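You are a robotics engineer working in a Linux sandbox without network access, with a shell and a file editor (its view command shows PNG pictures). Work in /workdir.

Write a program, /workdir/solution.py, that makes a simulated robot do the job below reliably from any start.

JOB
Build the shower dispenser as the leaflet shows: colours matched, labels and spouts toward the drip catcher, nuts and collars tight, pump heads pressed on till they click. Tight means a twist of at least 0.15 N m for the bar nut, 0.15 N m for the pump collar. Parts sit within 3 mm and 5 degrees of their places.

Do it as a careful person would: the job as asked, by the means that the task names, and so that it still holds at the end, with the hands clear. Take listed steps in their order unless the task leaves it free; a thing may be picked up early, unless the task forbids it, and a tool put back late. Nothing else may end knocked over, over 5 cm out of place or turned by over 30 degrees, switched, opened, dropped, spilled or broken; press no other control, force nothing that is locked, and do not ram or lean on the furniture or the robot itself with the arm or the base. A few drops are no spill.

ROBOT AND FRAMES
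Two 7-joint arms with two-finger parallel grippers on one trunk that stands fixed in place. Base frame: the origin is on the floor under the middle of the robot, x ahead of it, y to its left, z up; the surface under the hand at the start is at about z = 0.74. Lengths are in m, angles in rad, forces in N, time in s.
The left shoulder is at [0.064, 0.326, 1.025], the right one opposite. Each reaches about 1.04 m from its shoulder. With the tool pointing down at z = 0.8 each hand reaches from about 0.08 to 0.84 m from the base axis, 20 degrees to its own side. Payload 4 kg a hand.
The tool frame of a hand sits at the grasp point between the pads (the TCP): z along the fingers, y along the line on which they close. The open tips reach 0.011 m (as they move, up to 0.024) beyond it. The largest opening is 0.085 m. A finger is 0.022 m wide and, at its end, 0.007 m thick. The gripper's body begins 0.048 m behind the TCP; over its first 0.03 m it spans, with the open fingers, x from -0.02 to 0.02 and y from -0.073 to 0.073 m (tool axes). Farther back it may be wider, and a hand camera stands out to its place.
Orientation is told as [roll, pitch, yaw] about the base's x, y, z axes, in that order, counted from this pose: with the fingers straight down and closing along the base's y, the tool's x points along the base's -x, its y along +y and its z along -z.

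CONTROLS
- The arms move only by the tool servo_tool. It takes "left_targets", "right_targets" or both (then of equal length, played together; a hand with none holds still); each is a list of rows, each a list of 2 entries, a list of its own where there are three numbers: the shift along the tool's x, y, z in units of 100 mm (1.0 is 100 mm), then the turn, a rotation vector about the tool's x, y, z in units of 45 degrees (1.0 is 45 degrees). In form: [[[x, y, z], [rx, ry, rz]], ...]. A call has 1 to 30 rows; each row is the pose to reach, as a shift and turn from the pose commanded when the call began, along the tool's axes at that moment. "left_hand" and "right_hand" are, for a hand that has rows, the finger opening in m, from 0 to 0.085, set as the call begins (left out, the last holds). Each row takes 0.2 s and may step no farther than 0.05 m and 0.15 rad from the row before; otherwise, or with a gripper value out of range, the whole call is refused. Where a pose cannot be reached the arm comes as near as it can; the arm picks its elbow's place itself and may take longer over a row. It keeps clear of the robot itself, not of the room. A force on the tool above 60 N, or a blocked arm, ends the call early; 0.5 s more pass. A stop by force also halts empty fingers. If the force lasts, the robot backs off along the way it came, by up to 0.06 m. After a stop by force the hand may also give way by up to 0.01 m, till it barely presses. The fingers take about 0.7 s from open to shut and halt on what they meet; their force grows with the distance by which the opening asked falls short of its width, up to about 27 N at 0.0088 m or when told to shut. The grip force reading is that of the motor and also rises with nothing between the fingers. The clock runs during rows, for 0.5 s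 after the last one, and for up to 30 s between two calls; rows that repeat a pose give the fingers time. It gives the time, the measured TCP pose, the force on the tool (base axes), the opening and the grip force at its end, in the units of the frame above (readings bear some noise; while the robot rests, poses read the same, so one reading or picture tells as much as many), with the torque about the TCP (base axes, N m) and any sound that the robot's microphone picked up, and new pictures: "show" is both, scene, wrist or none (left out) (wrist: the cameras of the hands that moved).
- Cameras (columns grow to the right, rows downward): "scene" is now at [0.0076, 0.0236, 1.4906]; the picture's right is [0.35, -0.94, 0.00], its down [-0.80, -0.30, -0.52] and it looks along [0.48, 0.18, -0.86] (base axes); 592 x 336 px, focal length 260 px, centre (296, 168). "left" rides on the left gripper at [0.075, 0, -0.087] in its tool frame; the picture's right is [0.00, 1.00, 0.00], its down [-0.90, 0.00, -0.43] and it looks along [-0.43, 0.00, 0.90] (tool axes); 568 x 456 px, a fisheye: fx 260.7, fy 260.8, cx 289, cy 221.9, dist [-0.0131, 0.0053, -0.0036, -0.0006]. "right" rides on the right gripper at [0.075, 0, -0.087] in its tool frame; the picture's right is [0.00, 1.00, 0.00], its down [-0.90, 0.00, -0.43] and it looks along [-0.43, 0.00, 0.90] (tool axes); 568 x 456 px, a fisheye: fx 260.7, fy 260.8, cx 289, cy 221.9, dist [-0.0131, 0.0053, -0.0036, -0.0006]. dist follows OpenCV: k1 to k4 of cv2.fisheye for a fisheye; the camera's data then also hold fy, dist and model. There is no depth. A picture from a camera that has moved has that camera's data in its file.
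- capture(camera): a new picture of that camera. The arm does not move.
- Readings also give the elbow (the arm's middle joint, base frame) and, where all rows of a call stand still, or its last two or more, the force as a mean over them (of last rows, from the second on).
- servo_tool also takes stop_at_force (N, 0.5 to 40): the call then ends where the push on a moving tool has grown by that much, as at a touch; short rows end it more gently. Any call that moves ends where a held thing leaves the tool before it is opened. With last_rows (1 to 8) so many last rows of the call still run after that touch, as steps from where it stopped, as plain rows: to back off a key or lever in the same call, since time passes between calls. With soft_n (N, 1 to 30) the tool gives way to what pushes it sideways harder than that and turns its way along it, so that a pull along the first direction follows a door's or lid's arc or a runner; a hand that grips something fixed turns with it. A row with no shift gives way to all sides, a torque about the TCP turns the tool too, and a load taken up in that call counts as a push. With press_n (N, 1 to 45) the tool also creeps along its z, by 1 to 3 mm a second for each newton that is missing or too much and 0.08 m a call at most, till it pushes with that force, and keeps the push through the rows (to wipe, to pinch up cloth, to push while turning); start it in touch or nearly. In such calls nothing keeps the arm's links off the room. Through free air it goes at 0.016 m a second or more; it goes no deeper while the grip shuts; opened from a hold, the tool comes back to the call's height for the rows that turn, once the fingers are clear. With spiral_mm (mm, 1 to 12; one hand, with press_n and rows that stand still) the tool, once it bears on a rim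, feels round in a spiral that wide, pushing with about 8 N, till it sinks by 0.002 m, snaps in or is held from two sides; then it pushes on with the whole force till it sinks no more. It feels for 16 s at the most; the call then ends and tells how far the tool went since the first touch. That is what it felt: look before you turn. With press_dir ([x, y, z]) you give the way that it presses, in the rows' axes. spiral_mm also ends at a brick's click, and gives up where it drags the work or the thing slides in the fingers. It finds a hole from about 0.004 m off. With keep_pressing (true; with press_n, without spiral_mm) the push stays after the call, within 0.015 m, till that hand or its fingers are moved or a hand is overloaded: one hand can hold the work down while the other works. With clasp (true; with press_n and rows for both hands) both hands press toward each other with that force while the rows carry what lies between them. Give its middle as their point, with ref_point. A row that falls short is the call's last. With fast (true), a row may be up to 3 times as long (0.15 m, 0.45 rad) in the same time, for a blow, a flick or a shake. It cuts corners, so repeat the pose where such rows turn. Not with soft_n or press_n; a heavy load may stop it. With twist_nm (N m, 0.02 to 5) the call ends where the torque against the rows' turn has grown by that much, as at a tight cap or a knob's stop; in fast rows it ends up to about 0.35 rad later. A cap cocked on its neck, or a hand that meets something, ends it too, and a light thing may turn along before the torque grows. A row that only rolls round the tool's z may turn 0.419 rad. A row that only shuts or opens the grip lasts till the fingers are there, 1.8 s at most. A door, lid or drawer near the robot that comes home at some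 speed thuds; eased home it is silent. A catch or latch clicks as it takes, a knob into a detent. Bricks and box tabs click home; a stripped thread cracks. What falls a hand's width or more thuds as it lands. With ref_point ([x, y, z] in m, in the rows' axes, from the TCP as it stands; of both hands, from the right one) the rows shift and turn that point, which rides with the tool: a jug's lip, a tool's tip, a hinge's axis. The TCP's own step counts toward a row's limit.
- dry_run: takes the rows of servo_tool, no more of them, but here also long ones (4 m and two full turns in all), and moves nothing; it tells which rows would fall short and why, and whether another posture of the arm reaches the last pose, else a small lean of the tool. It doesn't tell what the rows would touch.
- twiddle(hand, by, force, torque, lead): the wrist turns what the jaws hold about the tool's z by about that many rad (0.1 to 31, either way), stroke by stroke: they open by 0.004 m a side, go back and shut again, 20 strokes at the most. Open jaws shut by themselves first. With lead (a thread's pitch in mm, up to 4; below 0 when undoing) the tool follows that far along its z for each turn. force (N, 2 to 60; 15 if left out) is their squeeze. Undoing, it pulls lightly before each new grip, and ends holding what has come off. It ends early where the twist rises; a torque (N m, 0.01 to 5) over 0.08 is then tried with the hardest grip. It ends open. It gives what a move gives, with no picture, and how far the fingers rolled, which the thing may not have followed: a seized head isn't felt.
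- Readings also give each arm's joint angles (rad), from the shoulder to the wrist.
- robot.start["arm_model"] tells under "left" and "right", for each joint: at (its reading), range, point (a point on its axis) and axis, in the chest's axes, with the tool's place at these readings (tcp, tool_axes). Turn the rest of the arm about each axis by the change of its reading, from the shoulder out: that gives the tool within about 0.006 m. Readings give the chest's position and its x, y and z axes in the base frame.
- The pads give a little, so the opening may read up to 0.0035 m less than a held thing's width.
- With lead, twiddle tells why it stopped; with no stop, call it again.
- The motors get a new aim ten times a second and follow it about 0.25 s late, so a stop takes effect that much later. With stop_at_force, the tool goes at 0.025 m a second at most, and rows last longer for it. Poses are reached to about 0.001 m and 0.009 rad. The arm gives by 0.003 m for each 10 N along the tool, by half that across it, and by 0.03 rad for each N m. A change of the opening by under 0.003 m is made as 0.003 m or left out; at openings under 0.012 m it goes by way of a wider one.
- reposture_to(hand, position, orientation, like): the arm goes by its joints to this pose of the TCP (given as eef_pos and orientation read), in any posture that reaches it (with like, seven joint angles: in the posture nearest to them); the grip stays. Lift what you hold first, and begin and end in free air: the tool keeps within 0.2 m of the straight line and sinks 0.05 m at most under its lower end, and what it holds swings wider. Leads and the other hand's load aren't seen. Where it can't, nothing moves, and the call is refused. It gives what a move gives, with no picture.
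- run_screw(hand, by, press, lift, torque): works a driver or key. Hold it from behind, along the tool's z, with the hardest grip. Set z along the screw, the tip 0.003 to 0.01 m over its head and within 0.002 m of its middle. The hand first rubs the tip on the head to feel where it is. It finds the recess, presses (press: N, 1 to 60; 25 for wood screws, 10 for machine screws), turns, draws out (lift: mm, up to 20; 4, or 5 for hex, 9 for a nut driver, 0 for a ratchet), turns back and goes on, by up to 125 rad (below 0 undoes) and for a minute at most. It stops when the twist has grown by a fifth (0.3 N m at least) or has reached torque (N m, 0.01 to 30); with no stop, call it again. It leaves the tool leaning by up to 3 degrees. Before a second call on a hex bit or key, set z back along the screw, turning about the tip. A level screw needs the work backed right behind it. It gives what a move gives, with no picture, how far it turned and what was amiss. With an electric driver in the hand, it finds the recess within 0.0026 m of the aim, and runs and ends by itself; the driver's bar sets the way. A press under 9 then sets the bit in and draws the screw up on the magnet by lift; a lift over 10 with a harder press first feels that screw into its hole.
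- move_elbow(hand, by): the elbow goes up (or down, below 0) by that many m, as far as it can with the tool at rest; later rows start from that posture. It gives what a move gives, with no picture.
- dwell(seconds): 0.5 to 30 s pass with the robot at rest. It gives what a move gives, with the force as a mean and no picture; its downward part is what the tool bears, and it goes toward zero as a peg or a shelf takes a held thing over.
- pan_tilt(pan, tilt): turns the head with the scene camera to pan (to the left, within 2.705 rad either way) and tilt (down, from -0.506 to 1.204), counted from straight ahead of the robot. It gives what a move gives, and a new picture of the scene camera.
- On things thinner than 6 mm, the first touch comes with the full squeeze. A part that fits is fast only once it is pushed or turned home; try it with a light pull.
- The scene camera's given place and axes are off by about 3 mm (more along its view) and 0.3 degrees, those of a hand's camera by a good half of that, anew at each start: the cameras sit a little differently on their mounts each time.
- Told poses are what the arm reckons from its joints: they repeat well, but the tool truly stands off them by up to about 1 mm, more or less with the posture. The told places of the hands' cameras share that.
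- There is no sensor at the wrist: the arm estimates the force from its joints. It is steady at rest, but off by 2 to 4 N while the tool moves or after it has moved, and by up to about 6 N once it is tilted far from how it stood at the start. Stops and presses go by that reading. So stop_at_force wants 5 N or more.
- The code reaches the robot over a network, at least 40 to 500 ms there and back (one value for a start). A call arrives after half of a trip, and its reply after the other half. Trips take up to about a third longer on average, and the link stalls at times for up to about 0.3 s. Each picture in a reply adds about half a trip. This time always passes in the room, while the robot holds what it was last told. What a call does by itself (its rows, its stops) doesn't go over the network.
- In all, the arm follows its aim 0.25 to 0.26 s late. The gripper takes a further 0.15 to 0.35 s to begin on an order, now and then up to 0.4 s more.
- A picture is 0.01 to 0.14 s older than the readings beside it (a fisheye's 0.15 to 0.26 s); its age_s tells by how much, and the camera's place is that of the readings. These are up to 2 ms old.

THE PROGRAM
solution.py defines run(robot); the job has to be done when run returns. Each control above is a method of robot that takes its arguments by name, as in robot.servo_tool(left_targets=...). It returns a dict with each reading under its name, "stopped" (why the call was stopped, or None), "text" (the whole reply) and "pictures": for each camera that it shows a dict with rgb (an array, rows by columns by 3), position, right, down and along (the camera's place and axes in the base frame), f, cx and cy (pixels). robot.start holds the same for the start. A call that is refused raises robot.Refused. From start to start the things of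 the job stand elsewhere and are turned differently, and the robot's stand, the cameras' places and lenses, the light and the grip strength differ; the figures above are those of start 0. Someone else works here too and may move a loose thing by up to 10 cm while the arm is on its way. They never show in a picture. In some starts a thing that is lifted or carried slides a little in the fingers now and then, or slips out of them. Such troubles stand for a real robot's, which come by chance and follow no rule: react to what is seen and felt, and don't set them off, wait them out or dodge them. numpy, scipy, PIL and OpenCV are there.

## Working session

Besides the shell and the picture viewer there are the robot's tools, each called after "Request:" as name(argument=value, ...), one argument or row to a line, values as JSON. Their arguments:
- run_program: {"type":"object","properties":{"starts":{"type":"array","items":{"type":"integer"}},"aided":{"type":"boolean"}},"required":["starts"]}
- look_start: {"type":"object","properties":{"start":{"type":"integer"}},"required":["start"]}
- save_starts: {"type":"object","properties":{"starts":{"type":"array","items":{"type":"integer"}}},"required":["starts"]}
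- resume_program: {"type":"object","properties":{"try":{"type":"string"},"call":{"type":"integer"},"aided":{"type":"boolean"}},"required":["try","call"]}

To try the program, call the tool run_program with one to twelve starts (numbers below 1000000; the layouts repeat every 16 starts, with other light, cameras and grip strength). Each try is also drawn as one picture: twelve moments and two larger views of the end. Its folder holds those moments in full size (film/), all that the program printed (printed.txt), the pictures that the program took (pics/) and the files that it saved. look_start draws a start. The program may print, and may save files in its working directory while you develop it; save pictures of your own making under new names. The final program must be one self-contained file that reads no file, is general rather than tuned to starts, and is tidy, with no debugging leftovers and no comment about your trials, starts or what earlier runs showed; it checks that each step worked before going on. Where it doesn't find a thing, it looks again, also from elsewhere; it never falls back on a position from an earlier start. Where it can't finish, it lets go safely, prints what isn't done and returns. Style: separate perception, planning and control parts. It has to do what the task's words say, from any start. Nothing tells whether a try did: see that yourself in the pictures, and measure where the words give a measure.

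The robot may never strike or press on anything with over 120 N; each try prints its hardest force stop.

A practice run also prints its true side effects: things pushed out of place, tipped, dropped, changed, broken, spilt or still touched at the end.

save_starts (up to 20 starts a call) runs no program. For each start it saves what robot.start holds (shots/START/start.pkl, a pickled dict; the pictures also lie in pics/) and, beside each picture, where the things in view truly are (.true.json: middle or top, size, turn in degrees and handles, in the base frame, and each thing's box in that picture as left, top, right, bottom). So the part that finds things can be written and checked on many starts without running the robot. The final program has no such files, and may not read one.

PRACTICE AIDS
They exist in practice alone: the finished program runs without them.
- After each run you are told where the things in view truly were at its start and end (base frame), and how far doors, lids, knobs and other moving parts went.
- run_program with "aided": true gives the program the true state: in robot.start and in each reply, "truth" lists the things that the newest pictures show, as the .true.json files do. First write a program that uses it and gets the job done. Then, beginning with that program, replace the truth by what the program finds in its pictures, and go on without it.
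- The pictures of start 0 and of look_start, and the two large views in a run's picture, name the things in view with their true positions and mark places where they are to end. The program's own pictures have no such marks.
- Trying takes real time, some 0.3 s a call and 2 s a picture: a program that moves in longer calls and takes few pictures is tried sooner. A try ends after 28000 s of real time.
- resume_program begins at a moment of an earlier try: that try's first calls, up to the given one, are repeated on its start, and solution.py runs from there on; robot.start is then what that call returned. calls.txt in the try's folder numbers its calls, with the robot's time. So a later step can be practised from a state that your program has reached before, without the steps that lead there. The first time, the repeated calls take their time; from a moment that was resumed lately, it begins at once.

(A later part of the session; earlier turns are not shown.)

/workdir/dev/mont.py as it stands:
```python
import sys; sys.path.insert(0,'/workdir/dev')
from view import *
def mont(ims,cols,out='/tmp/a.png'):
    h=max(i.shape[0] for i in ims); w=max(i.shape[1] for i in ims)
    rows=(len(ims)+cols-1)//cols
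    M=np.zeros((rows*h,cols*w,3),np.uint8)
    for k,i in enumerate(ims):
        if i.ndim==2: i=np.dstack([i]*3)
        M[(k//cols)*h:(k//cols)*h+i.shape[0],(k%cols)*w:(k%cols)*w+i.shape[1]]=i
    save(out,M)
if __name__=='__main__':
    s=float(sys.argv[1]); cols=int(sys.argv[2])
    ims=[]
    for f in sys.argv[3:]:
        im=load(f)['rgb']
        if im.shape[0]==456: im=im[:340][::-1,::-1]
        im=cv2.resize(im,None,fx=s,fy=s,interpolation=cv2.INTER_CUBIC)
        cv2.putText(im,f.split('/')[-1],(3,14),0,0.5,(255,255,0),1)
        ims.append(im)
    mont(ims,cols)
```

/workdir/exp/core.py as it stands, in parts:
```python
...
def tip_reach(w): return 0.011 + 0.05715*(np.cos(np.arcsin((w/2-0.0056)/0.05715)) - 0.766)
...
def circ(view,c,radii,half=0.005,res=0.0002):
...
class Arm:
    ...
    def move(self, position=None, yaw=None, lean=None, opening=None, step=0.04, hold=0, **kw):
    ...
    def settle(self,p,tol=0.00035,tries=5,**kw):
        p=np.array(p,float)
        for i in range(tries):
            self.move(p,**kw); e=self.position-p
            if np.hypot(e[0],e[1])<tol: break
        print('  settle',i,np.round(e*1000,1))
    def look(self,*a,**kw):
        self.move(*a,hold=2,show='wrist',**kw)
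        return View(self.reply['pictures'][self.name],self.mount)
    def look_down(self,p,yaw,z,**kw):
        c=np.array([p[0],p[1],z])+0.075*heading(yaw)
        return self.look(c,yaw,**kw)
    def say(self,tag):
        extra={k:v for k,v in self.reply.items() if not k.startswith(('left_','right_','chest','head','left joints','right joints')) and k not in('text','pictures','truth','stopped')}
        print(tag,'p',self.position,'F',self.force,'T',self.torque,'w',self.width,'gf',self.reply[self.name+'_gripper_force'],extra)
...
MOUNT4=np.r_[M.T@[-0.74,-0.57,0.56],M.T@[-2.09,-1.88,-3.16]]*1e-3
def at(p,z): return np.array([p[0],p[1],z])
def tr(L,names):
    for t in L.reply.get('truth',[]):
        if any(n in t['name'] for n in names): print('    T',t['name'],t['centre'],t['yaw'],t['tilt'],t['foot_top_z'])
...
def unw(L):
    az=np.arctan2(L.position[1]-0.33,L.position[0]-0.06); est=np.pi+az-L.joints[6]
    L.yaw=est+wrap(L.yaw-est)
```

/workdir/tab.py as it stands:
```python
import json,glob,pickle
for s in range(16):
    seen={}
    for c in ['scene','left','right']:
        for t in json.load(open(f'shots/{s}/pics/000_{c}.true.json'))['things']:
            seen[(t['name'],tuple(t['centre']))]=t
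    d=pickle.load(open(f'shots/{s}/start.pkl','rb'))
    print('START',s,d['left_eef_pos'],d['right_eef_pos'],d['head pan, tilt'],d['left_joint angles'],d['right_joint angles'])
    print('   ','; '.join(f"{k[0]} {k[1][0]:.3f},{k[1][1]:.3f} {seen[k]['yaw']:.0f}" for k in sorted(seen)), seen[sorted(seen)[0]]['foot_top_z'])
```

View /workdir/start0/pics/000_scene.png

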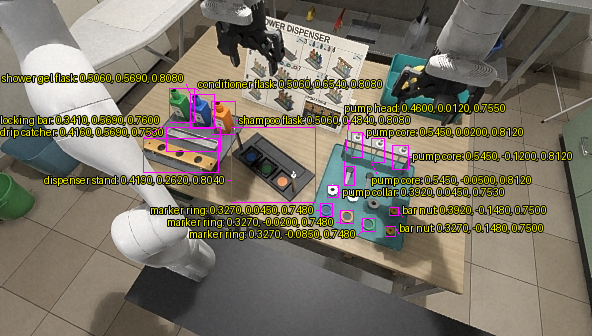

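```bash
cd /workdir; python3 tab.py | cut -c1-900; ls runs/004_start4 runs/012_start4 runs/012_start4/pics; cat runs/012_start4/printed.txt | cut -c1-260
```

```text
START 0 [0.4578, 0.2925, 1.1007] [0.4513, -0.0874, 1.092] [0.354, 1.03] [2.293, -0.641, 1.478, 1.478, 0.642, 1.696, 2.402] [0.328, 0.379, -0.351, 1.264, 0.127, 1.518, 2.482]
    bar nut 0.327,-0.148 -90; bar nut 0.392,-0.148 -90; conditioner flask 0.506,0.654 -90; dispenser stand 0.419,0.262 69; drip catcher 0.416,0.569 -90; locking bar 0.341,0.569 -90; marker ring 0.327,-0.085 -90; marker ring 0.327,-0.020 -90; marker ring 0.327,0.045 -90; pump collar 0.392,0.045 -90; pump core 0.545,-0.120 -90; pump core 0.545,-0.050 -90; pump core 0.545,0.020 -90; pump head 0.460,0.012 -90; shampoo flask 0.506,0.484 -90; shower gel flask 0.506,0.569 -90 [0.744, 0.757]
START 1 [0.4284, 0.3351, 1.0717] [0.4507, -0.092, 1.1178] [0.606, 0.935] [-0.963, 0.648, -1.67, 1.593, 0.646, 1.613, 2.438] [0.323, 0.372, -0.354, 1.192, 0.127, 1.599, 2.491]
    bar nut 0.327,-0.098 -90; bar nut 0.392,-0.098 -90; conditioner flask 0.506,0.710 -88; dispenser stand 0.450,0.269 -23; drip catcher 0.419,0.622 -88; locking bar 0.344,0.619 -88; marker ring 0.327,-0.035 -90; marker ring 0.327,0.030 -90; marker ring 0.327,0.095 -90; pump collar 0.392,0.095 -90; pump core 0.545,-0.070 -90; pump core 0.545,0.000 -90; pump core 0.545,0.070 -90; pump head 0.460,0.062 -90; shampoo flask 0.512,0.540 -88; shower gel flask 0.509,0.625 -88 [0.744, 0.757]
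START 2 [0.5398, 0.0626, 1.1008] [0.4393, -0.32, 1.1224] [0.154, 0.979] [0.358, 0.625, -0.356, 0.841, 0.208, 1.703, 2.517] [-0.876, 0.456, -1.426, 1.417, 0.452, 1.646, 2.646]
    bar nut 0.377,-0.298 -90; bar nut 0.442,-0.298 -90; conditioner flask 0.555,0.505 -90; dispenser stand 0.507,0.106 -101; drip catcher 0.465,0.420 -90; locking bar 0.390,0.420 -90; marker ring 0.377,-0.235 -90; marker ring 0.377,-0.170 -90; marker ring 0.377,-0.105 -90; pump collar 0.442,-0.105 -90; pump core 0.595,-0.270 -90; pump core 0.595,-0.200 -90; pump core 0.595,-0.130 -90; pump head 0.510,-0.138 -90; shampoo flask 0.555,0.335 -90; shower gel flask 0.555,0.420 -90 [0.744, 0.757]
START 3 [0.4894, 0.2367, 1.038] [0.5008, -0.2102, 1.0392] [0.312, 0.995] [-0.229, 0.396, -0.649, 1.475, 0.239, 1.347, 2.707] [-0.36, 0.571, -1.072, 1.405, 0.497, 1.456, 2.442]
    bar nut 0.336,-0.184 -90; bar nut 0.401,-0.184 -90; conditioner flask 0.505,0.605 -90; dispenser stand 0.449,0.211 44; drip catcher 0.407,0.554 92; locking bar 0.340,0.520 -90; marker ring 0.336,-0.121 -90; marker ring 0.336,-0.056 -90; marker ring 0.336,0.009 -90; pump collar 0.401,0.009 -90; pump core 0.554,-0.155 -90; pump core 0.554,-0.085 -90; pump core 0.554,-0.015 -90; pump head 0.469,-0.024 -90; shampoo flask 0.505,0.435 -90; shower gel flask 0.505,0.520 -90 [0.744, 0.757]
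START 4 [0.4074, 0.213, 1.1327] [0.4884, -0.2401, 1.0436] [0.412, 0.956] [-0.108, 0.155, -0.52, 1.433, 0.077, 1.573, 2.737] [-0.428, 0.489, -1.005, 1.461, 0.414, 1.415, 2.553]
    bar nut 0.335,-0.190 -87; bar nut 0.400,-0.187 -87; conditioner flask 0.505,0.605 -90; dispenser stand 0.461,0.215 -91; drip catcher 0.415,0.520 -90; locking bar 0.340,0.520 -90; marker ring 0.325,0.003 -87; marker ring 0.328,-0.062 -87; marker ring 0.332,-0.127 -87; pump collar 0.390,0.006 -87; pump core 0.544,-0.011 -87; pump core 0.548,-0.081 -87; pump core 0.551,-0.151 -87; pump head 0.459,-0.023 -87; shampoo flask 0.505,0.435 -90; shower gel flask 0.505,0.520 -90 [0.744, 0.757]
START 5 [0.437, 0.1433, 1.0452] [0.4561, -0.2949, 1.0676] [0.161, 0.988] [-0.07, 0.368, -0.754, 1.513, 0.255, 1.36, 2.436] [-0.773, 0.567, -1.435, 1.52, 0.56, 1.541, 2.485]
    bar nut 0.377,-0.248 -90; bar nut 0.442,-0.248 -90; conditioner flask 0.558,0.541 -90; dispenser stand 0.463,0.141 -153; drip catcher 0.468,0.455 -90; locking bar 0.393,0.455 -90; marker ring 0.377,-0.185 -90; marker ring 0.377,-0.120 -90; marker ring 0.377,-0.055 -90; pump collar 0.442,-0.055 -90; pump core 0.595,-0.220 -90; pump core 0.595,-0.150 -90; pump core 0.595,-0.080 -90; pump head 0.510,-0.088 -90; shampoo flask 0.559,0.371 -90; shower gel flask 0.558,0.456 -90 [0.744, 0.757]
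START 6 [0.4752, 0.2644, 1.0249] [0.5021, -0.2086, 1.0504] [0.29, 1.138] [-0.632, 0.63, -1.349, 1.557, 0.618, 1.45, 2.389] [-0.311, 0.529, -0.976, 1.372, 0.435, 1.464, 2.498]
    bar nut 0.383,-0.200 -87; bar nut 0.448,-0.197 -87; conditioner flask 0.551,0.633 -86; dispenser stand 0.484,0.226 11; drip catcher 0.468,0.542 -86; locking bar 0.393,0.537 -86; marker ring 0.372,-0.008 -87; marker ring 0.376,-0.073 -87; marker ring 0.380,-0.138 -87; pump collar 0.437,-0.004 -87; pump core 0.591,-0.020 -87; pump core 0.595,-0.090 -87; pump core 0.599,-0.160 -87; pump head 0.506,-0.033 -87; shampoo flask 0.563,0.464 -86; shower gel flask 0.557,0.549 -86 [0.744, 0.757]
START 7 [0.4341, 0.3265, 1.0595] [0.5378, -0.0776, 1.0249] [0.677, 1.005] [-0.744, 0.286, -0.977, 1.614, 0.243, 1.37, 2.876] [0.215, 0.634, -0.538, 1.121, 0.309, 1.464, 2.443]
    bar nut 0.327,-0.098 -90; bar nut 0.392,-0.098 -90; conditioner flask 0.513,0.738 -89; dispenser stand 0.436,0.308 -92; drip catcher 0.425,0.651 -89; locking bar 0.350,0.649 -89; marker ring 0.327,-0.035 -90; marker ring 0.327,0.030 -90; marker ring 0.327,0.095 -90; pump collar 0.392,0.095 -90; pump core 0.545,-0.070 -90; pump core 0.545,0.000 -90; pump core 0.545,0.070 -90; pump head 0.460,0.062 -90; shampoo flask 0.516,0.568 -89; shower gel flask 0.515,0.653 -89 [0.744, 0.757]
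START 8 [0.4346, 0.1504, 1.0685] [0.3961, -0.2338, 1.1009] [0.508, 0.983] [-0.016, 0.318, -0.641, 1.473, 0.19, 1.415, 2.51] [-0.766, 0.478, -1.597, 1.564, 0.478, 1.59, 2.316]
    bar nut 0.279,-0.240 -91; bar nut 0.344,-0.241 -91; conditioner flask 0.456,0.556 -89; dispenser stand 0.394,0.202 -169; drip catcher 0.368,0.470 -89; locking bar 0.293,0.469 -89; marker ring 0.280,-0.177 -91; marker ring 0.281,-0.112 -91; marker ring 0.282,-0.047 -91; pump collar 0.347,-0.048 -91; pump core 0.497,-0.216 -91; pump core 0.498,-0.146 -91; pump core 0.500,-0.076 -91; pump head 0.414,-0.082 -91; shampoo flask 0.459,0.386 -89; shower gel flask 0.458,0.471 -89 [0.744, 0.757]
START 9 [0.4615, 0.2876, 1.0878] [0.4393, -0.1343, 1.0828] [0.531, 1.021] [-0.703, 0.485, -1.293, 1.447, 0.464, 1.553, 2.576] [0.077, 0.33, -0.569, 1.398, 0.175, 1.468, 2.499]
    bar nut 0.327,-0.148 -90; bar nut 0.392,-0.148 -90; conditioner flask 0.505,0.655 -90; dispenser stand 0.448,0.266 -128; drip catcher 0.415,0.570 -90; locking bar 0.340,0.570 -90; marker ring 0.327,-0.085 -90; marker ring 0.327,-0.020 -90; marker ring 0.327,0.045 -90; pump collar 0.392,0.045 -90; pump core 0.545,-0.120 -90; pump core 0.545,-0.050 -90; pump core 0.545,0.020 -90; pump head 0.460,0.012 -90; shampoo flask 0.505,0.485 -90; shower gel flask 0.505,0.570 -90 [0.744, 0.757]
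START 10 [0.4376, 0.1412, 1.0756] [0.5002, -0.2138, 1.0396] [0.347, 1.035] [0.073, 0.314, -0.543, 1.435, 0.161, 1.436, 2.525] [-0.257, 0.478, -0.819, 1.412, 0.347, 1.4, 2.578]
    bar nut 0.327,-0.198 -90; bar nut 0.392,-0.198 -90; conditioner flask 0.505,0.605 -90; dispenser stand 0.451,0.217 -20; drip catcher 0.415,0.520 -90; locking bar 0.340,0.520 -90; marker ring 0.327,-0.135 -90; marker ring 0.327,-0.070 -90; marker ring 0.327,-0.005 -90; pump collar 0.392,-0.005 -90; pump core 0.545,-0.170 -90; pump core 0.545,-0.100 -90; pump core 0.545,-0.030 -90; pump head 0.460,-0.038 -90; shampoo flask 0.505,0.435 -90; shower gel flask 0.505,0.520 -90 [0.744, 0.757]
START 11 [0.5059, 0.2988, 1.0488] [0.429, -0.1651, 1.0941] [0.464, 0.918] [-0.653, 0.691, -1.381, 1.41, 0.677, 1.574, 2.47] [-0.141, 0.302, -0.771, 1.435, 0.209, 1.489, 2.519]
    bar nut 0.427,-0.148 -90; bar nut 0.492,-0.148 -90; conditioner flask 0.602,0.650 -87; dispenser stand 0.547,0.277 12; drip catcher 0.516,0.584 -83; locking bar 0.442,0.557 -87; marker ring 0.427,-0.085 -90; marker ring 0.427,-0.020 -90; marker ring 0.427,0.045 -90; pump collar 0.492,0.045 -90; pump core 0.645,-0.120 -90; pump core 0.645,-0.050 -90; pump core 0.645,0.020 -90; pump head 0.560,0.012 -90; shampoo flask 0.610,0.480 -87; shower gel flask 0.606,0.565 -87 [0.744, 0.757]
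START 12 [0.5036, 0.2031, 1.0344] [0.4102, -0.2085, 1.1013] [0.443, 1.054] [-0.126, 0.452, -0.63, 1.405, 0.265, 1.37, 2.632] [-0.578, 0.358, -1.281, 1.506, 0.344, 1.531, 2.442]
    bar nut 0.329,-0.182 -93; bar nut 0.394,-0.185 -93; conditioner flask 0.509,0.633 -90; dispenser stand 0.500,0.219 83; drip catcher 0.419,0.548 -90; locking bar 0.344,0.548 -90; marker ring 0.332,-0.119 -93; marker ring 0.335,-0.054 -93; marker ring 0.338,0.011 -93; pump collar 0.403,0.008 -93; pump core 0.548,-0.164 -93; pump core 0.551,-0.094 -93; pump core 0.555,-0.024 -93; pump head 0.469,-0.028 -93; shampoo flask 0.509,0.463 -90; shower gel flask 0.509,0.548 -90 [0.744, 0.757]
START 13 [0.4947, 0.2244, 1.0531] [0.425, -0.1762, 1.1196] [0.386, 0.962] [-0.112, 0.386, -0.52, 1.41, 0.19, 1.396, 2.731] [-0.045, 0.241, -0.585, 1.388, 0.131, 1.552, 2.611]
    bar nut 0.327,-0.198 -90; bar nut 0.392,-0.198 -90; conditioner flask 0.505,0.605 -90; dispenser stand 0.453,0.206 87; drip catcher 0.415,0.520 -90; locking bar 0.340,0.520 -90; marker ring 0.327,-0.135 -90; marker ring 0.327,-0.070 -90; marker ring 0.327,-0.005 -90; pump collar 0.392,-0.005 -90; pump core 0.545,-0.170 -90; pump core 0.545,-0.100 -90; pump core 0.545,-0.030 -90; pump head 0.460,-0.038 -90; shampoo flask 0.505,0.435 -90; shower gel flask 0.505,0.520 -90 [0.744, 0.757]
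START 14 [0.449, 0.306, 1.1026] [0.4429, -0.1235, 1.061] [0.37, 1.18] [-0.801, 0.682, -1.682, 1.443, 0.689, 1.742, 2.365] [0.052, 0.37, -0.644, 1.431, 0.223, 1.414, 2.443]
    bar nut 0.278,-0.140 -92; bar nut 0.343,-0.143 -92; conditioner flask 0.458,0.658 -87; dispenser stand 0.349,0.260 -47; drip catcher 0.372,0.569 -87; locking bar 0.297,0.566 -87; marker ring 0.280,-0.078 -92; marker ring 0.282,-0.013 -92; marker ring 0.285,0.052 -92; pump collar 0.350,0.050 -92; pump core 0.497,-0.120 -92; pump core 0.499,-0.050 -92; pump core 0.502,0.020 -92; pump head 0.416,0.015 -92; shampoo flask 0.466,0.488 -87; shower gel flask 0.462,0.573 -87 [0.744, 0.757]
START 15 [0.4763, 0.2615, 1.0543] [0.4921, -0.2318, 1.0466] [0.316, 0.949] [-0.143, 0.307, -0.417, 1.494, 0.126, 1.367, 2.857] [-0.407, 0.506, -1.018, 1.435, 0.429, 1.435, 2.529]
    bar nut 0.422,-0.185 -94; bar nut 0.487,-0.190 -94; conditioner flask 0.601,0.630 -87; dispenser stand 0.516,0.221 -165; drip catcher 0.515,0.541 -87; locking bar 0.440,0.537 -87; marker ring 0.426,-0.122 -94; marker ring 0.431,-0.058 -94; marker ring 0.436,0.007 -94; pump collar 0.500,0.003 -94; pump core 0.641,-0.173 -94; pump core 0.646,-0.103 -94; pump core 0.651,-0.033 -94; pump head 0.566,-0.035 -94; shampoo flask 0.609,0.460 -87; shower gel flask 0.605,0.545 -87 [0.744, 0.757]
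runs/004_start4:
L0.pkl
L1.pkl
L10.pkl
L11.pkl
L12.pkl
L13.pkl
L14.pkl
L2.pkl
L3.pkl
L4.pkl
L5.pkl
L6.pkl
L7.pkl
L8.pkl
L9.pkl
R0.pkl
R1.pkl
R10.pkl
R11.pkl
R12.pkl
R2.pkl
R3.pkl
R4.pkl
R5.pkl
R6.pkl
R7.pkl
R8.pkl
R9.pkl
calls.txt
film
film.png
pics
printed.txt
solution.py

runs/012_start4:
calls.txt
film
film.png
pics
printed.txt
solution.py

runs/012_start4/pics:
152_left.json
152_left.png
155_left.json
155_left.png
163_left.json
163_left.png
166_left.json
166_left.png
174_left.json
174_left.png
177_left.json
177_left.png
185_left.json
185_left.png
186_left.json
186_left.png
190_left.json
190_left.png
194_left.json
194_left.png
198_left.json
198_left.png
202_left.json
202_left.png
204_left.json
204_left.png
212_left.json
212_left.png
215_left.json
215_left.png
218_left.json
218_left.png
221_left.json
221_left.png
223_left.json
223_left.png
  circ [0.4876 0.2852 0.88  ] coarse d [ 0.2  -0.02] r 12.22 q 0.79 s 0.91
[0.4876073  0.28521359 0.88      ]
  circ [ 0.3277 -0.0627  0.752 ] coarse d [ 0.08 -0.06] r 18.62 q 1.0 s 0.97
  settle 4 [ 0.6 -0.4  0.1]
ring gripped p [ 0.328  -0.0627  0.7683] F [-2.1  0.4 -1.1] T [-0.1  -0.32  0.19] w 0.0366 gf 30.7 {'t': 414.2}
  settle 4 [ 0.3 -0.4  0. ]
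  STOP stopped in row 11 (left hand): the force on the tool changed by as much as was asked; the 
ring down p [0.4879 0.2859 0.8814] F [-2.   1.1  1.1] T [-0.16 -0.23  0.11] w 0.0359 gf 29.0 {'t': 427.6, 'stopped in row 11 (left hand)': "the force on the tool changed by as much as was asked; the commanded pose now lies on the row's line, as far along as th
floor 0.8571883483070227
    T dispenser stand [0.461, 0.214, 0.804] -90.0 0 [0.74, 0.869]
    T marker ring [0.488, 0.286, 0.861] -97.0 0 [0.857, 0.865]
    T marker ring [0.332, -0.127, 0.748] -87.0 0 [0.744, 0.752]
    T marker ring [0.325, 0.003, 0.748] -87.0 0 [0.744, 0.752]
  circ [ 0.543  -0.0119  0.8495] coarse d [-0.01 -0.08] r 12.3 q 0.65 s 0.72
  circ [ 0.543 -0.012  0.877] coarse d [-0.04  0.18] r 3.49 q 0.97 s 0.86
  settle 3 [-0.2 -0.2  0.8]
core gripped p [ 0.5432 -0.0122  0.8762] F [-2.4 -0.1 -1. ] T [ 0.05 -0.31  0.19] w 0.0137 gf 31.6 {'t': 443.9}
  settle 1 [ 0.3 -0.1  0.6]
  STOP stopped in row 10 (left hand): the force on the tool changed by as much as was asked; the 
core down p [0.4878 0.2853 0.9111] F [-1.7 -0.7  0.8] T [ 0.05 -0.23  0.21] w 0.0133 gf 31.6 {'t': 458.2, 'stopped in row 10 (left hand)': "the force on the tool changed by as much as was asked; the commanded pose now lies on the row's line, as far along as th
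floor 0.8827339870535987
    T dispenser stand [0.461, 0.214, 0.804] -90.0 0 [0.74, 0.869]
    T pump core [0.489, 0.286, 0.844] -81.0 0 [0.78, 0.909]
    T pump core [0.548, -0.081, 0.812] -87.0 0 [0.748, 0.877]
    T pump core [0.551, -0.151, 0.812] -87.0 0 [0.748, 0.877]
  circ [0.4878 0.2851 0.8815] coarse d [-0.04  0.14] r 12.67 q 0.82 s 0.88
  circ [0.4878 0.2848 0.909 ] coarse d [-0.19 -0.02] r 3.4 q 0.85 s 0.88
  circ [0.3898 0.0053 0.762 ] coarse d [0.03 0.09] r 16.63 q 1.0 s 0.95
  settle 0 [ 0.  -0.2 -0.2]
collar gripped p [0.3899 0.0057 0.771 ] F [-2.2 -0.1 -0.5] T [ 0.03 -0.35  0.13] w 0.0329 gf 31.0 {'t': 472.9}
  settle 4 [-0.2 -0.6  0. ]
  STOP stopped in row 16 (left hand): the force on the tool changed by as much as was asked; the 
collar down p [0.4876 0.2854 0.8995] F [-1.9 -2.7  1.6] T [ 0.32 -0.3   0.26] w 0.0329 gf 30.3 {'t': 486.8, 'stopped in row 16 (left hand)': "the force on the tool changed by as much as was asked; the commanded pose now lies on the row's line, as far along as 
floor 0.8725811483812165
    T dispenser stand [0.461, 0.214, 0.804] -90.0 0 [0.74, 0.869]
    T pump collar [0.488, 0.286, 0.882] -87.0 0 [0.873, 0.891]
twiddle p [0.4883 0.2853 0.8972] F [-2.3  0.3 -0.4] T [-0.07 -0.44  0.2 ] w 0.0488 gf 0.2 {'t': 521.3, 'fingers rolled': 6.283, 'strokes': 4}
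    None | , tilt: [0.412, 0.956] | fingers rolled: 6.283 | strokes: 4
    T dispenser stand [0.461, 0.214, 0.804] -90.0 0 [0.74, 0.869]
    T pump collar [0.488, 0.286, 0.88] -88.0 0 [0.871, 0.889]
twiddle p [0.4882 0.2864 0.8952] F [-1.7  0.1 -0.4] T [ 0.06 -0.18  0.12] w 0.0488 gf 0.2 {'t': 556.1, 'fingers rolled': 6.283, 'strokes': 4}
    None | , tilt: [0.412, 0.956] | fingers rolled: 6.283 | strokes: 4
    T dispenser stand [0.461, 0.214, 0.804] -90.0 0 [0.74, 0.869]
    T pump collar [0.488, 0.286, 0.878] -87.0 0 [0.869, 0.887]
twiddle p [0.4878 0.286  0.8938] F [-2.1  0.8  0.6] T [-0.18 -0.24  0.14] w 0.0488 gf 0.0 {'t': 591.2, 'fingers rolled': 6.283, 'strokes': 4}
    None | , tilt: [0.412, 0.956] | fingers rolled: 6.283 | strokes: 4
    T dispenser stand [0.461, 0.214, 0.804] -90.0 0 [0.74, 0.869]
    T pump collar [0.488, 0.286, 0.876] -87.0 0 [0.867, 0.885]
twiddle p [0.4879 0.2862 0.8937] F [-2.3 -1.3 -1.1] T [ 0.1  -0.34  0.06] w 0.0488 gf 0.1 {'t': 605.5, 'fingers rolled': 0.209, 'strokes': 2}
    the twist at the wrist rose to the torque asked for | , tilt: [0.412, 0.956] | fingers rolled: 0.209 | strokes: 2 | stopped: the twist at the wrist rose to the torque asked for
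    T dispenser stand [0.461, 0.214, 0.804] -90.0 0 [0.74, 0.869]
    T pump collar [0.488, 0.286, 0.876] -107.0 0 [0.867, 0.885]
```

```bash
cd /workdir; tail -5 runs/012_start4/calls.txt | cut -c1-200; python3 dev/mont.py 0.7 4 runs/004_start4/R{0..12}.pkl
```

```text
176 591.2 s twiddle
177 592.5 s servo_tool
178 605.5 s twiddle
179 606.8 s servo_tool
180 608.0 s servo_tool
```

View /tmp/a.png

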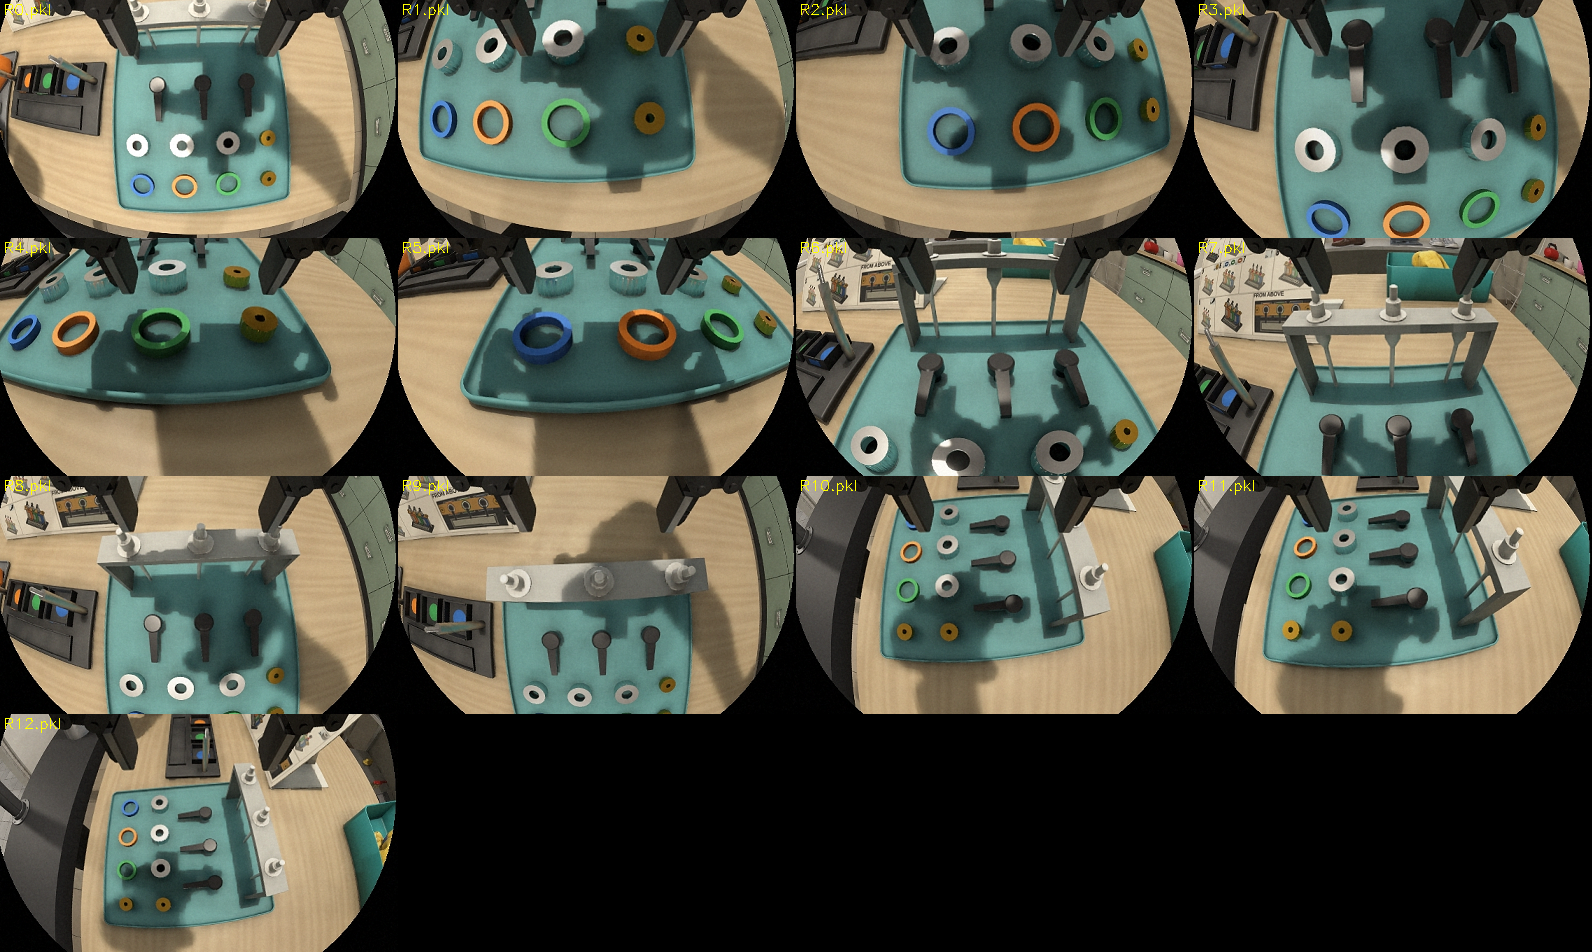

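```bash
cd /workdir; cat > exp/m5.py <<'E'
def run(robot):
    L=Arm(robot,'left'); L.mount=MOUNT4; unw(L)
    n=O-U*0.072
    V=L.look_down(n,1.5,0.95); n=circ(V,at(n,0.885),[.0165]); s=circ(V,at(n,0.909),[.0033],0.002); print(n,s)
    p=(0.479,-0.022); L.move(at(L.aim,0.98)); L.move(at(p,0.98),0.0)
    # side views
    L.look([0.36,-0.03,0.93],0.0); 
    L.look([0.42,-0.03,0.80],0.0,lean=(0,-0.6,0)); 
    L.move([0.42,-0.03,0.90],0.0,lean=(0,0,0))
    V=L.look_down(p,0.0,0.90,opening=0.045); c=circ(V,at(p,0.767),[.0125]); tr(L,['head'])
    zt=0.7545+tip_reach(.025)
    L.move(at(c,0.90)); L.move(at(c,0.81)); L.look(); L.settle(at(c,zt)); L.look(); L.move(opening=0.0,hold=4); L.say('head gripped'); L.look(); tr(L,['head'])
    L.look(at(c,0.98)); tr(L,['head']); L.move(at(s,0.98)); L.move(yaw=2*np.pi-0.014-np.pi*2+0.5); L.look(at(s,0.96),0.3); tr(L,['head','core'])
    L.settle(at(s,0.95))
    d=L.move(at(s,0.905),step=0.003,stop_at_force=6); L.say('head down'); print('floor',L.position[2]-zt+0.744); print(d['text'])
    L.look(); tr(L,['head','core'])
    for f in (10,15,20,25,30,35):
        d=L.move(at(s,L.aim[2]-0.01),step=0.002,stop_at_force=6); L.say('push'); print('floor',L.position[2]-zt+0.744); print(d['text'].split('head pan')[1])
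        L.look(); tr(L,['head','core'])
        if L.force[2]>32: break
    L.move(at(L.aim,L.position[2]+0.003)); L.move(opening=0.045,hold=3); L.look(at(L.aim,0.97)); tr(L,['head','core','stand'])
E
cat exp/core.py exp/m5.py > solution.py
```

```text
(no output)
```

Request:
resume_program(
  try="runs/012_start4",
  call=180,
  aided=true,
)

```text
start 4: the program ran to its end; ended at 670 s after 43 calls; force stops 0; side effects: none; picture: runs/013_start4/film.png
truly, at the start (base frame, m): dispenser stand middle [0.461, 0.215, 0.804], turned -91.0 degrees; drip catcher middle [0.415, 0.52, 0.753], turned -90.0 degrees; locking bar middle [0.34, 0.52, 0.76], turned -90.0 degrees; shampoo flask middle [0.505, 0.435, 0.808], turned -90.0 degrees; marker ring middle [0.328, -0.062, 0.748], turned -87.0 degrees; pump core middle [0.544, -0.011, 0.812], turned -87.0 degrees; conditioner flask middle [0.505, 0.605, 0.808], turned -90.0 degrees; marker ring middle [0.332, -0.127, 0.748], turned -87.0 degrees; pump core middle [0.548, -0.081, 0.812], turned -87.0 degrees; shower gel flask middle [0.505, 0.52, 0.808], turned -90.0 degrees; marker ring middle [0.325, 0.003, 0.748], turned -87.0 degrees; pump core middle [0.551, -0.151, 0.812], turned -87.0 degrees; bar nut middle [0.335, -0.19, 0.75], turned -87.0 degrees; bar nut middle [0.4, -0.187, 0.75], turned -87.0 degrees; pump collar middle [0.39, 0.006, 0.753], turned -87.0 degrees; pump head middle [0.459, -0.023, 0.755], turned -87.0 degrees
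truly, at the end (base frame, m): dispenser stand middle [0.461, 0.214, 0.804], turned -90.0 degrees; drip catcher middle [0.424, 0.215, 0.761], turned -90.0 degrees; locking bar middle [0.487, 0.213, 0.853], turned -90.0 degrees; shampoo flask middle [0.488, 0.286, 0.816], turned -89.0 degrees; marker ring middle [0.488, 0.287, 0.861], turned -94.0 degrees; pump core middle [0.488, 0.287, 0.844], turned -85.0 degrees; conditioner flask middle [0.488, 0.214, 0.816], turned -91.0 degrees; marker ring middle [0.332, -0.127, 0.748], turned -87.0 degrees; pump core middle [0.548, -0.082, 0.812], turned -87.0 degrees; shower gel flask middle [0.487, 0.143, 0.816], turned -91.0 degrees; marker ring middle [0.326, 0.002, 0.748], turned -87.0 degrees; pump core middle [0.551, -0.152, 0.812], turned -87.0 degrees; bar nut middle [0.489, 0.336, 0.863], turned -82.0 degrees; bar nut middle [0.4, -0.187, 0.75], turned -87.0 degrees; pump collar middle [0.488, 0.286, 0.876], turned -107.0 degrees; pump head middle [0.47, 0.279, 0.915], turned -67.0 degrees
 much as was asked; the commanded pose now lies on the row's line, as far along as the tool got"}
floor 0.9029449645491449
, tilt: [0.412, 0.956]
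stopped in row 3 (left hand): the force on the tool changed by as much as was asked; the commanded pose now lies on the row's line, as far along as the tool got
    T pump core [0.489, 0.286, 0.845] -86.0 1 [0.78, 0.909]
    T pump core [0.548, -0.082, 0.812] -87.0 0 [0.748, 0.877]
    T pump core [0.551, -0.152, 0.812] -87.0 0 [0.748, 0.877]
    T pump head [0.472, 0.278, 0.915] -67.0 1 [0.903, 0.927]
  STOP stopped in row 4 (left hand): the force on the tool changed by as much as was asked; the c
push p [0.4876 0.2853 0.9372] F [-2.5  0.1 -0.2] T [ 0.08 -0.29 -0.06] w 0.0248 gf 30.5 {'t': 662.2, 'stopped in row 4 (left hand)': "the force on the tool changed by as much as was asked; the commanded pose now lies on the row's line, as far along as the tool got"}
floor 0.9027449645491449
, tilt: [0.412, 0.956]
stopped in row 4 (left hand): the force on the tool changed by as much as was asked; the commanded pose now lies on the row's line, as far along as the tool got
    T pump core [0.489, 0.287, 0.845] -86.0 1 [0.78, 0.909]
    T pump core [0.548, -0.082, 0.812] -87.0 0 [0.748, 0.877]
    T pump core [0.551, -0.152, 0.812] -87.0 0 [0.748, 0.877]
    T pump head [0.472, 0.279, 0.915] -67.0 1 [0.902, 0.927]
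  STOP stopped in row 3 (left hand): the force on the tool changed by as much as was asked; the c
push p [0.4876 0.2853 0.9372] F [-2.9  0.   0.5] T [ 0.1  -0.34 -0.07] w 0.0248 gf 31.0 {'t': 664.8, 'stopped in row 3 (left hand)': "the force on the tool changed by as much as was asked; the commanded pose now lies on the row's line, as far along as the tool got"}
floor 0.9027449645491449
, tilt: [0.412, 0.956]
stopped in row 3 (left hand): the force on the tool changed by as much as was asked; the commanded pose now lies on the row's line, as far along as the tool got
    T pump core [0.489, 0.287, 0.845] -86.0 1 [0.78, 0.909]
    T pump core [0.548, -0.082, 0.812] -87.0 0 [0.748, 0.877]
    T pump core [0.551, -0.152, 0.812] -87.0 0 [0.748, 0.877]
    T pump head [0.472, 0.279, 0.915] -67.0 1 [0.902, 0.927]
    T dispenser stand [0.461, 0.214, 0.804] -90.0 0 [0.74, 0.869]
    T pump core [0.488, 0.287, 0.844] -85.0 0 [0.78, 0.909]
    T pump core [0.548, -0.082, 0.812] -87.0 0 [0.748, 0.877]
    T pump core [0.551, -0.152, 0.812] -87.0 0 [0.748, 0.877]
    T pump head [0.47, 0.279, 0.915] -67.0 1 [0.902, 0.927]
```

```bash
cd /workdir; cat runs/013_start4/printed.txt | cut -c1-200 | head -90; python3 dev/mont.py 0.9 3 $(ls runs/013_start4/pics/*.png | head -12)
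```

```text
  circ [0.4876 0.285  0.885 ] coarse d [0.   0.01] r 16.66 q 0.93 s 0.91
  circ [0.4876 0.2855 0.909 ] coarse d [ 0.65 -0.49] r 2.63 q 0.86 s 0.44
[0.48760622 0.28497842 0.885     ] [0.48755616 0.28546446 0.909     ]
  circ [ 0.4778 -0.0235  0.767 ] coarse d [0.17 0.1 ] r 12.21 q 0.86 s 0.74
    T pump head [0.46, -0.023, 0.755] -87.0 3 [0.742, 0.769]
  settle 4 [-0.7 -1.1  0.1]
head gripped p [ 0.4775 -0.0241  0.7786] F [-2.2 -0.6 -0.8] T [ 0.13 -0.34  0.07] w 0.0248 gf 31.2 {'t': 634.1}
    T pump head [0.461, -0.026, 0.756] -84.0 1 [0.744, 0.768]
    T pump head [0.461, -0.025, 0.957] -84.0 1 [0.945, 0.97]
    T pump core [0.489, 0.286, 0.844] -86.0 0 [0.78, 0.909]
    T pump core [0.548, -0.082, 0.812] -87.0 0 [0.748, 0.877]
    T pump core [0.551, -0.152, 0.812] -87.0 0 [0.748, 0.877]
    T pump head [0.472, 0.279, 0.937] -67.0 1 [0.925, 0.95]
  settle 3 [ 0.  -0.3  0.3]
  STOP stopped in row 6 (left hand): the force on the tool changed by as much as was asked; the c
head down p [0.4881 0.2851 0.9411] F [-2.5 -0.3  0.7] T [ 0.14 -0.38  0.  ] w 0.0248 gf 30.3 {'t': 648.2, 'stopped in row 6 (left hand)': "the force on the tool changed by as much as was asked; the co
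floor 0.9066449645491449
t: 648.2
left_eef_pos: [0.4881, 0.2851, 0.9411]
left_orientation: [-0.004, 0.002, 0.304]
left_ft_force: [-2.5, -0.3, 0.7]
left_torque: [0.14, -0.38, 0.0]
left_grip_width: 0.0248
left_gripper_force: 30.3
left_joint angles: [-0.424, 0.515, -0.777, 1.702, 0.396, 1.091, 2.363]
left_elbow: [0.2421, 0.42, 1.3928]
right_eef_pos: [0.3295, -0.5003, 1.1002]
right_orientation: [0.0, -0.002, -0.002]
right_ft_force: [0.6, -0.5, -0.5]
right_torque: [0.02, 0.2, 0.02]
right_grip_width: 0.0851
right_gripper_force: 0.2
right_joint angles: [-1.681, 0.59, -1.848, 1.644, 0.567, 1.66, 2.979]
right_elbow: [0.0209, -0.556, 1.378]
left joints allow a turn about the tool's z of: [1.396, -6.283]
chest position: [0.0, 0.0001, 1.0247]
chest axes: [[1.0, 0.0, 0.0], [0.0, 1.0, 0.0], [0.0, 0.0, 1.0]]
head pan, tilt: [0.412, 0.956]
stopped in row 6 (left hand): the force on the tool changed by as much as was asked; the commanded pose now lies on the row's line, as far along as the tool got
    T pump core [0.489, 0.286, 0.845] -86.0 1 [0.78, 0.909]
    T pump core [0.548, -0.082, 0.812] -87.0 0 [0.748, 0.877]
    T pump core [0.551, -0.152, 0.812] -87.0 0 [0.748, 0.877]
    T pump head [0.472, 0.278, 0.919] -67.0 1 [0.906, 0.931]
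  STOP stopped in row 5 (left hand): the force on the tool changed by as much as was asked; the c
push p [0.4877 0.2853 0.9374] F [-1.3  0.   0.2] T [ 0.04 -0.17  0.  ] w 0.0248 gf 30.9 {'t': 651.2, 'stopped in row 5 (left hand)': "the force on the tool changed by as much as was asked; the command
floor 0.9029449645491449
, tilt: [0.412, 0.956]
stopped in row 5 (left hand): the force on the tool changed by as much as was asked; the commanded pose now lies on the row's line, as far along as the tool got
    T pump core [0.489, 0.286, 0.845] -86.0 1 [0.78, 0.909]
    T pump core [0.548, -0.082, 0.812] -87.0 0 [0.748, 0.877]
    T pump core [0.551, -0.152, 0.812] -87.0 0 [0.748, 0.877]
    T pump head [0.472, 0.278, 0.915] -67.0 1 [0.903, 0.928]
  STOP stopped in row 4 (left hand): the force on the tool changed by as much as was asked; the c
push p [0.4878 0.2852 0.9375] F [-2.6  0.3  0.9] T [ 0.01 -0.41 -0.02] w 0.0248 gf 30.9 {'t': 654.0, 'stopped in row 4 (left hand)': "the force on the tool changed by as much as was asked; the command
floor 0.9030449645491448
, tilt: [0.412, 0.956]
stopped in row 4 (left hand): the force on the tool changed by as much as was asked; the commanded pose now lies on the row's line, as far along as the tool got
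    T pump core [0.489, 0.286, 0.845] -86.0 1 [0.78, 0.909]
    T pump core [0.548, -0.082, 0.812] -87.0 0 [0.748, 0.877]
    T pump core [0.551, -0.152, 0.812] -87.0 0 [0.748, 0.877]
    T pump head [0.472, 0.278, 0.915] -67.0 1 [0.903, 0.927]
  STOP stopped in row 4 (left hand): the force on the tool changed by as much as was asked; the c
push p [0.4877 0.2852 0.9374] F [-4.2 -0.2  0.3] T [ 0.1  -0.56 -0.01] w 0.0248 gf 30.8 {'t': 656.7, 'stopped in row 4 (left hand)': "the force on the tool changed by as much as was asked; the command
floor 0.9029449645491449
, tilt: [0.412, 0.956]
stopped in row 4 (left hand): the force on the tool changed by as much as was asked; the commanded pose now lies on the row's line, as far along as the tool got
    T pump core [0.489, 0.286, 0.845] -86.0 1 [0.78, 0.909]
    T pump core [0.548, -0.082, 0.812] -87.0 0 [0.748, 0.877]
    T pump core [0.551, -0.152, 0.812] -87.0 0 [0.748, 0.877]
    T pump head [0.472, 0.278, 0.915] -67.0 1 [0.903, 0.927]
  STOP stopped in row 3 (left hand): the force on the tool changed by as much as was asked; the c
push p [0.4877 0.2848 0.9374] F [-2.6  0.9  1.5] T [-0.01 -0.31 -0.02] w 0.0248 gf 31.0 {'t': 659.4, 'stopped in row 3 (left hand)': "the force on the tool changed by as much as was asked; the command
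floor 0.9029449645491449
, tilt: [0.412, 0.956]
stopped in row 3 (left hand): the force on the tool changed by as much as was asked; the commanded pose now lies on the row's line, as far along as the tool got
    T pump core [0.489, 0.286, 0.845] -86.0 1 [0.78, 0.909]
    T pump core [0.548, -0.082, 0.812] -87.0 0 [0.748, 0.877]
    T pump core [0.551, -0.152, 0.812] -87.0 0 [0.748, 0.877]
    T pump head [0.472, 0.278, 0.915] -67.0 1 [0.903, 0.927]
  STOP stopped in row 4 (left hand): the force on the tool changed by as much as was asked; the c
push p [0.4876 0.2853 0.9372] F [-2.5  0.1 -0.2] T [ 0.08 -0.29 -0.06] w 0.0248 gf 30.5 {'t': 662.2, 'stopped in row 4 (left hand)': "the force on the tool changed by as much as was asked; the command
floor 0.9027449645491449
, tilt: [0.412, 0.956]
stopped in row 4 (left hand): the force on the tool changed by as much as was asked; the commanded pose now lies on the row's line, as far along as the tool got
    T pump core [0.489, 0.287, 0.845] -86.0 1 [0.78, 0.909]
    T pump core [0.548, -0.082, 0.812] -87.0 0 [0.748, 0.877]
    T pump core [0.551, -0.152, 0.812] -87.0 0 [0.748, 0.877]
    T pump head [0.472, 0.279, 0.915] -67.0 1 [0.902, 0.927]
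  STOP stopped in row 3 (left hand): the force on the tool changed by as much as was asked; the c
push p [0.4876 0.2853 0.9372] F [-2.9  0.   0.5] T [ 0.1  -0.34 -0.07] w 0.0248 gf 31.0 {'t': 664.8, 'stopped in row 3 (left hand)': "the force on the tool changed by as much as was asked; the command
```

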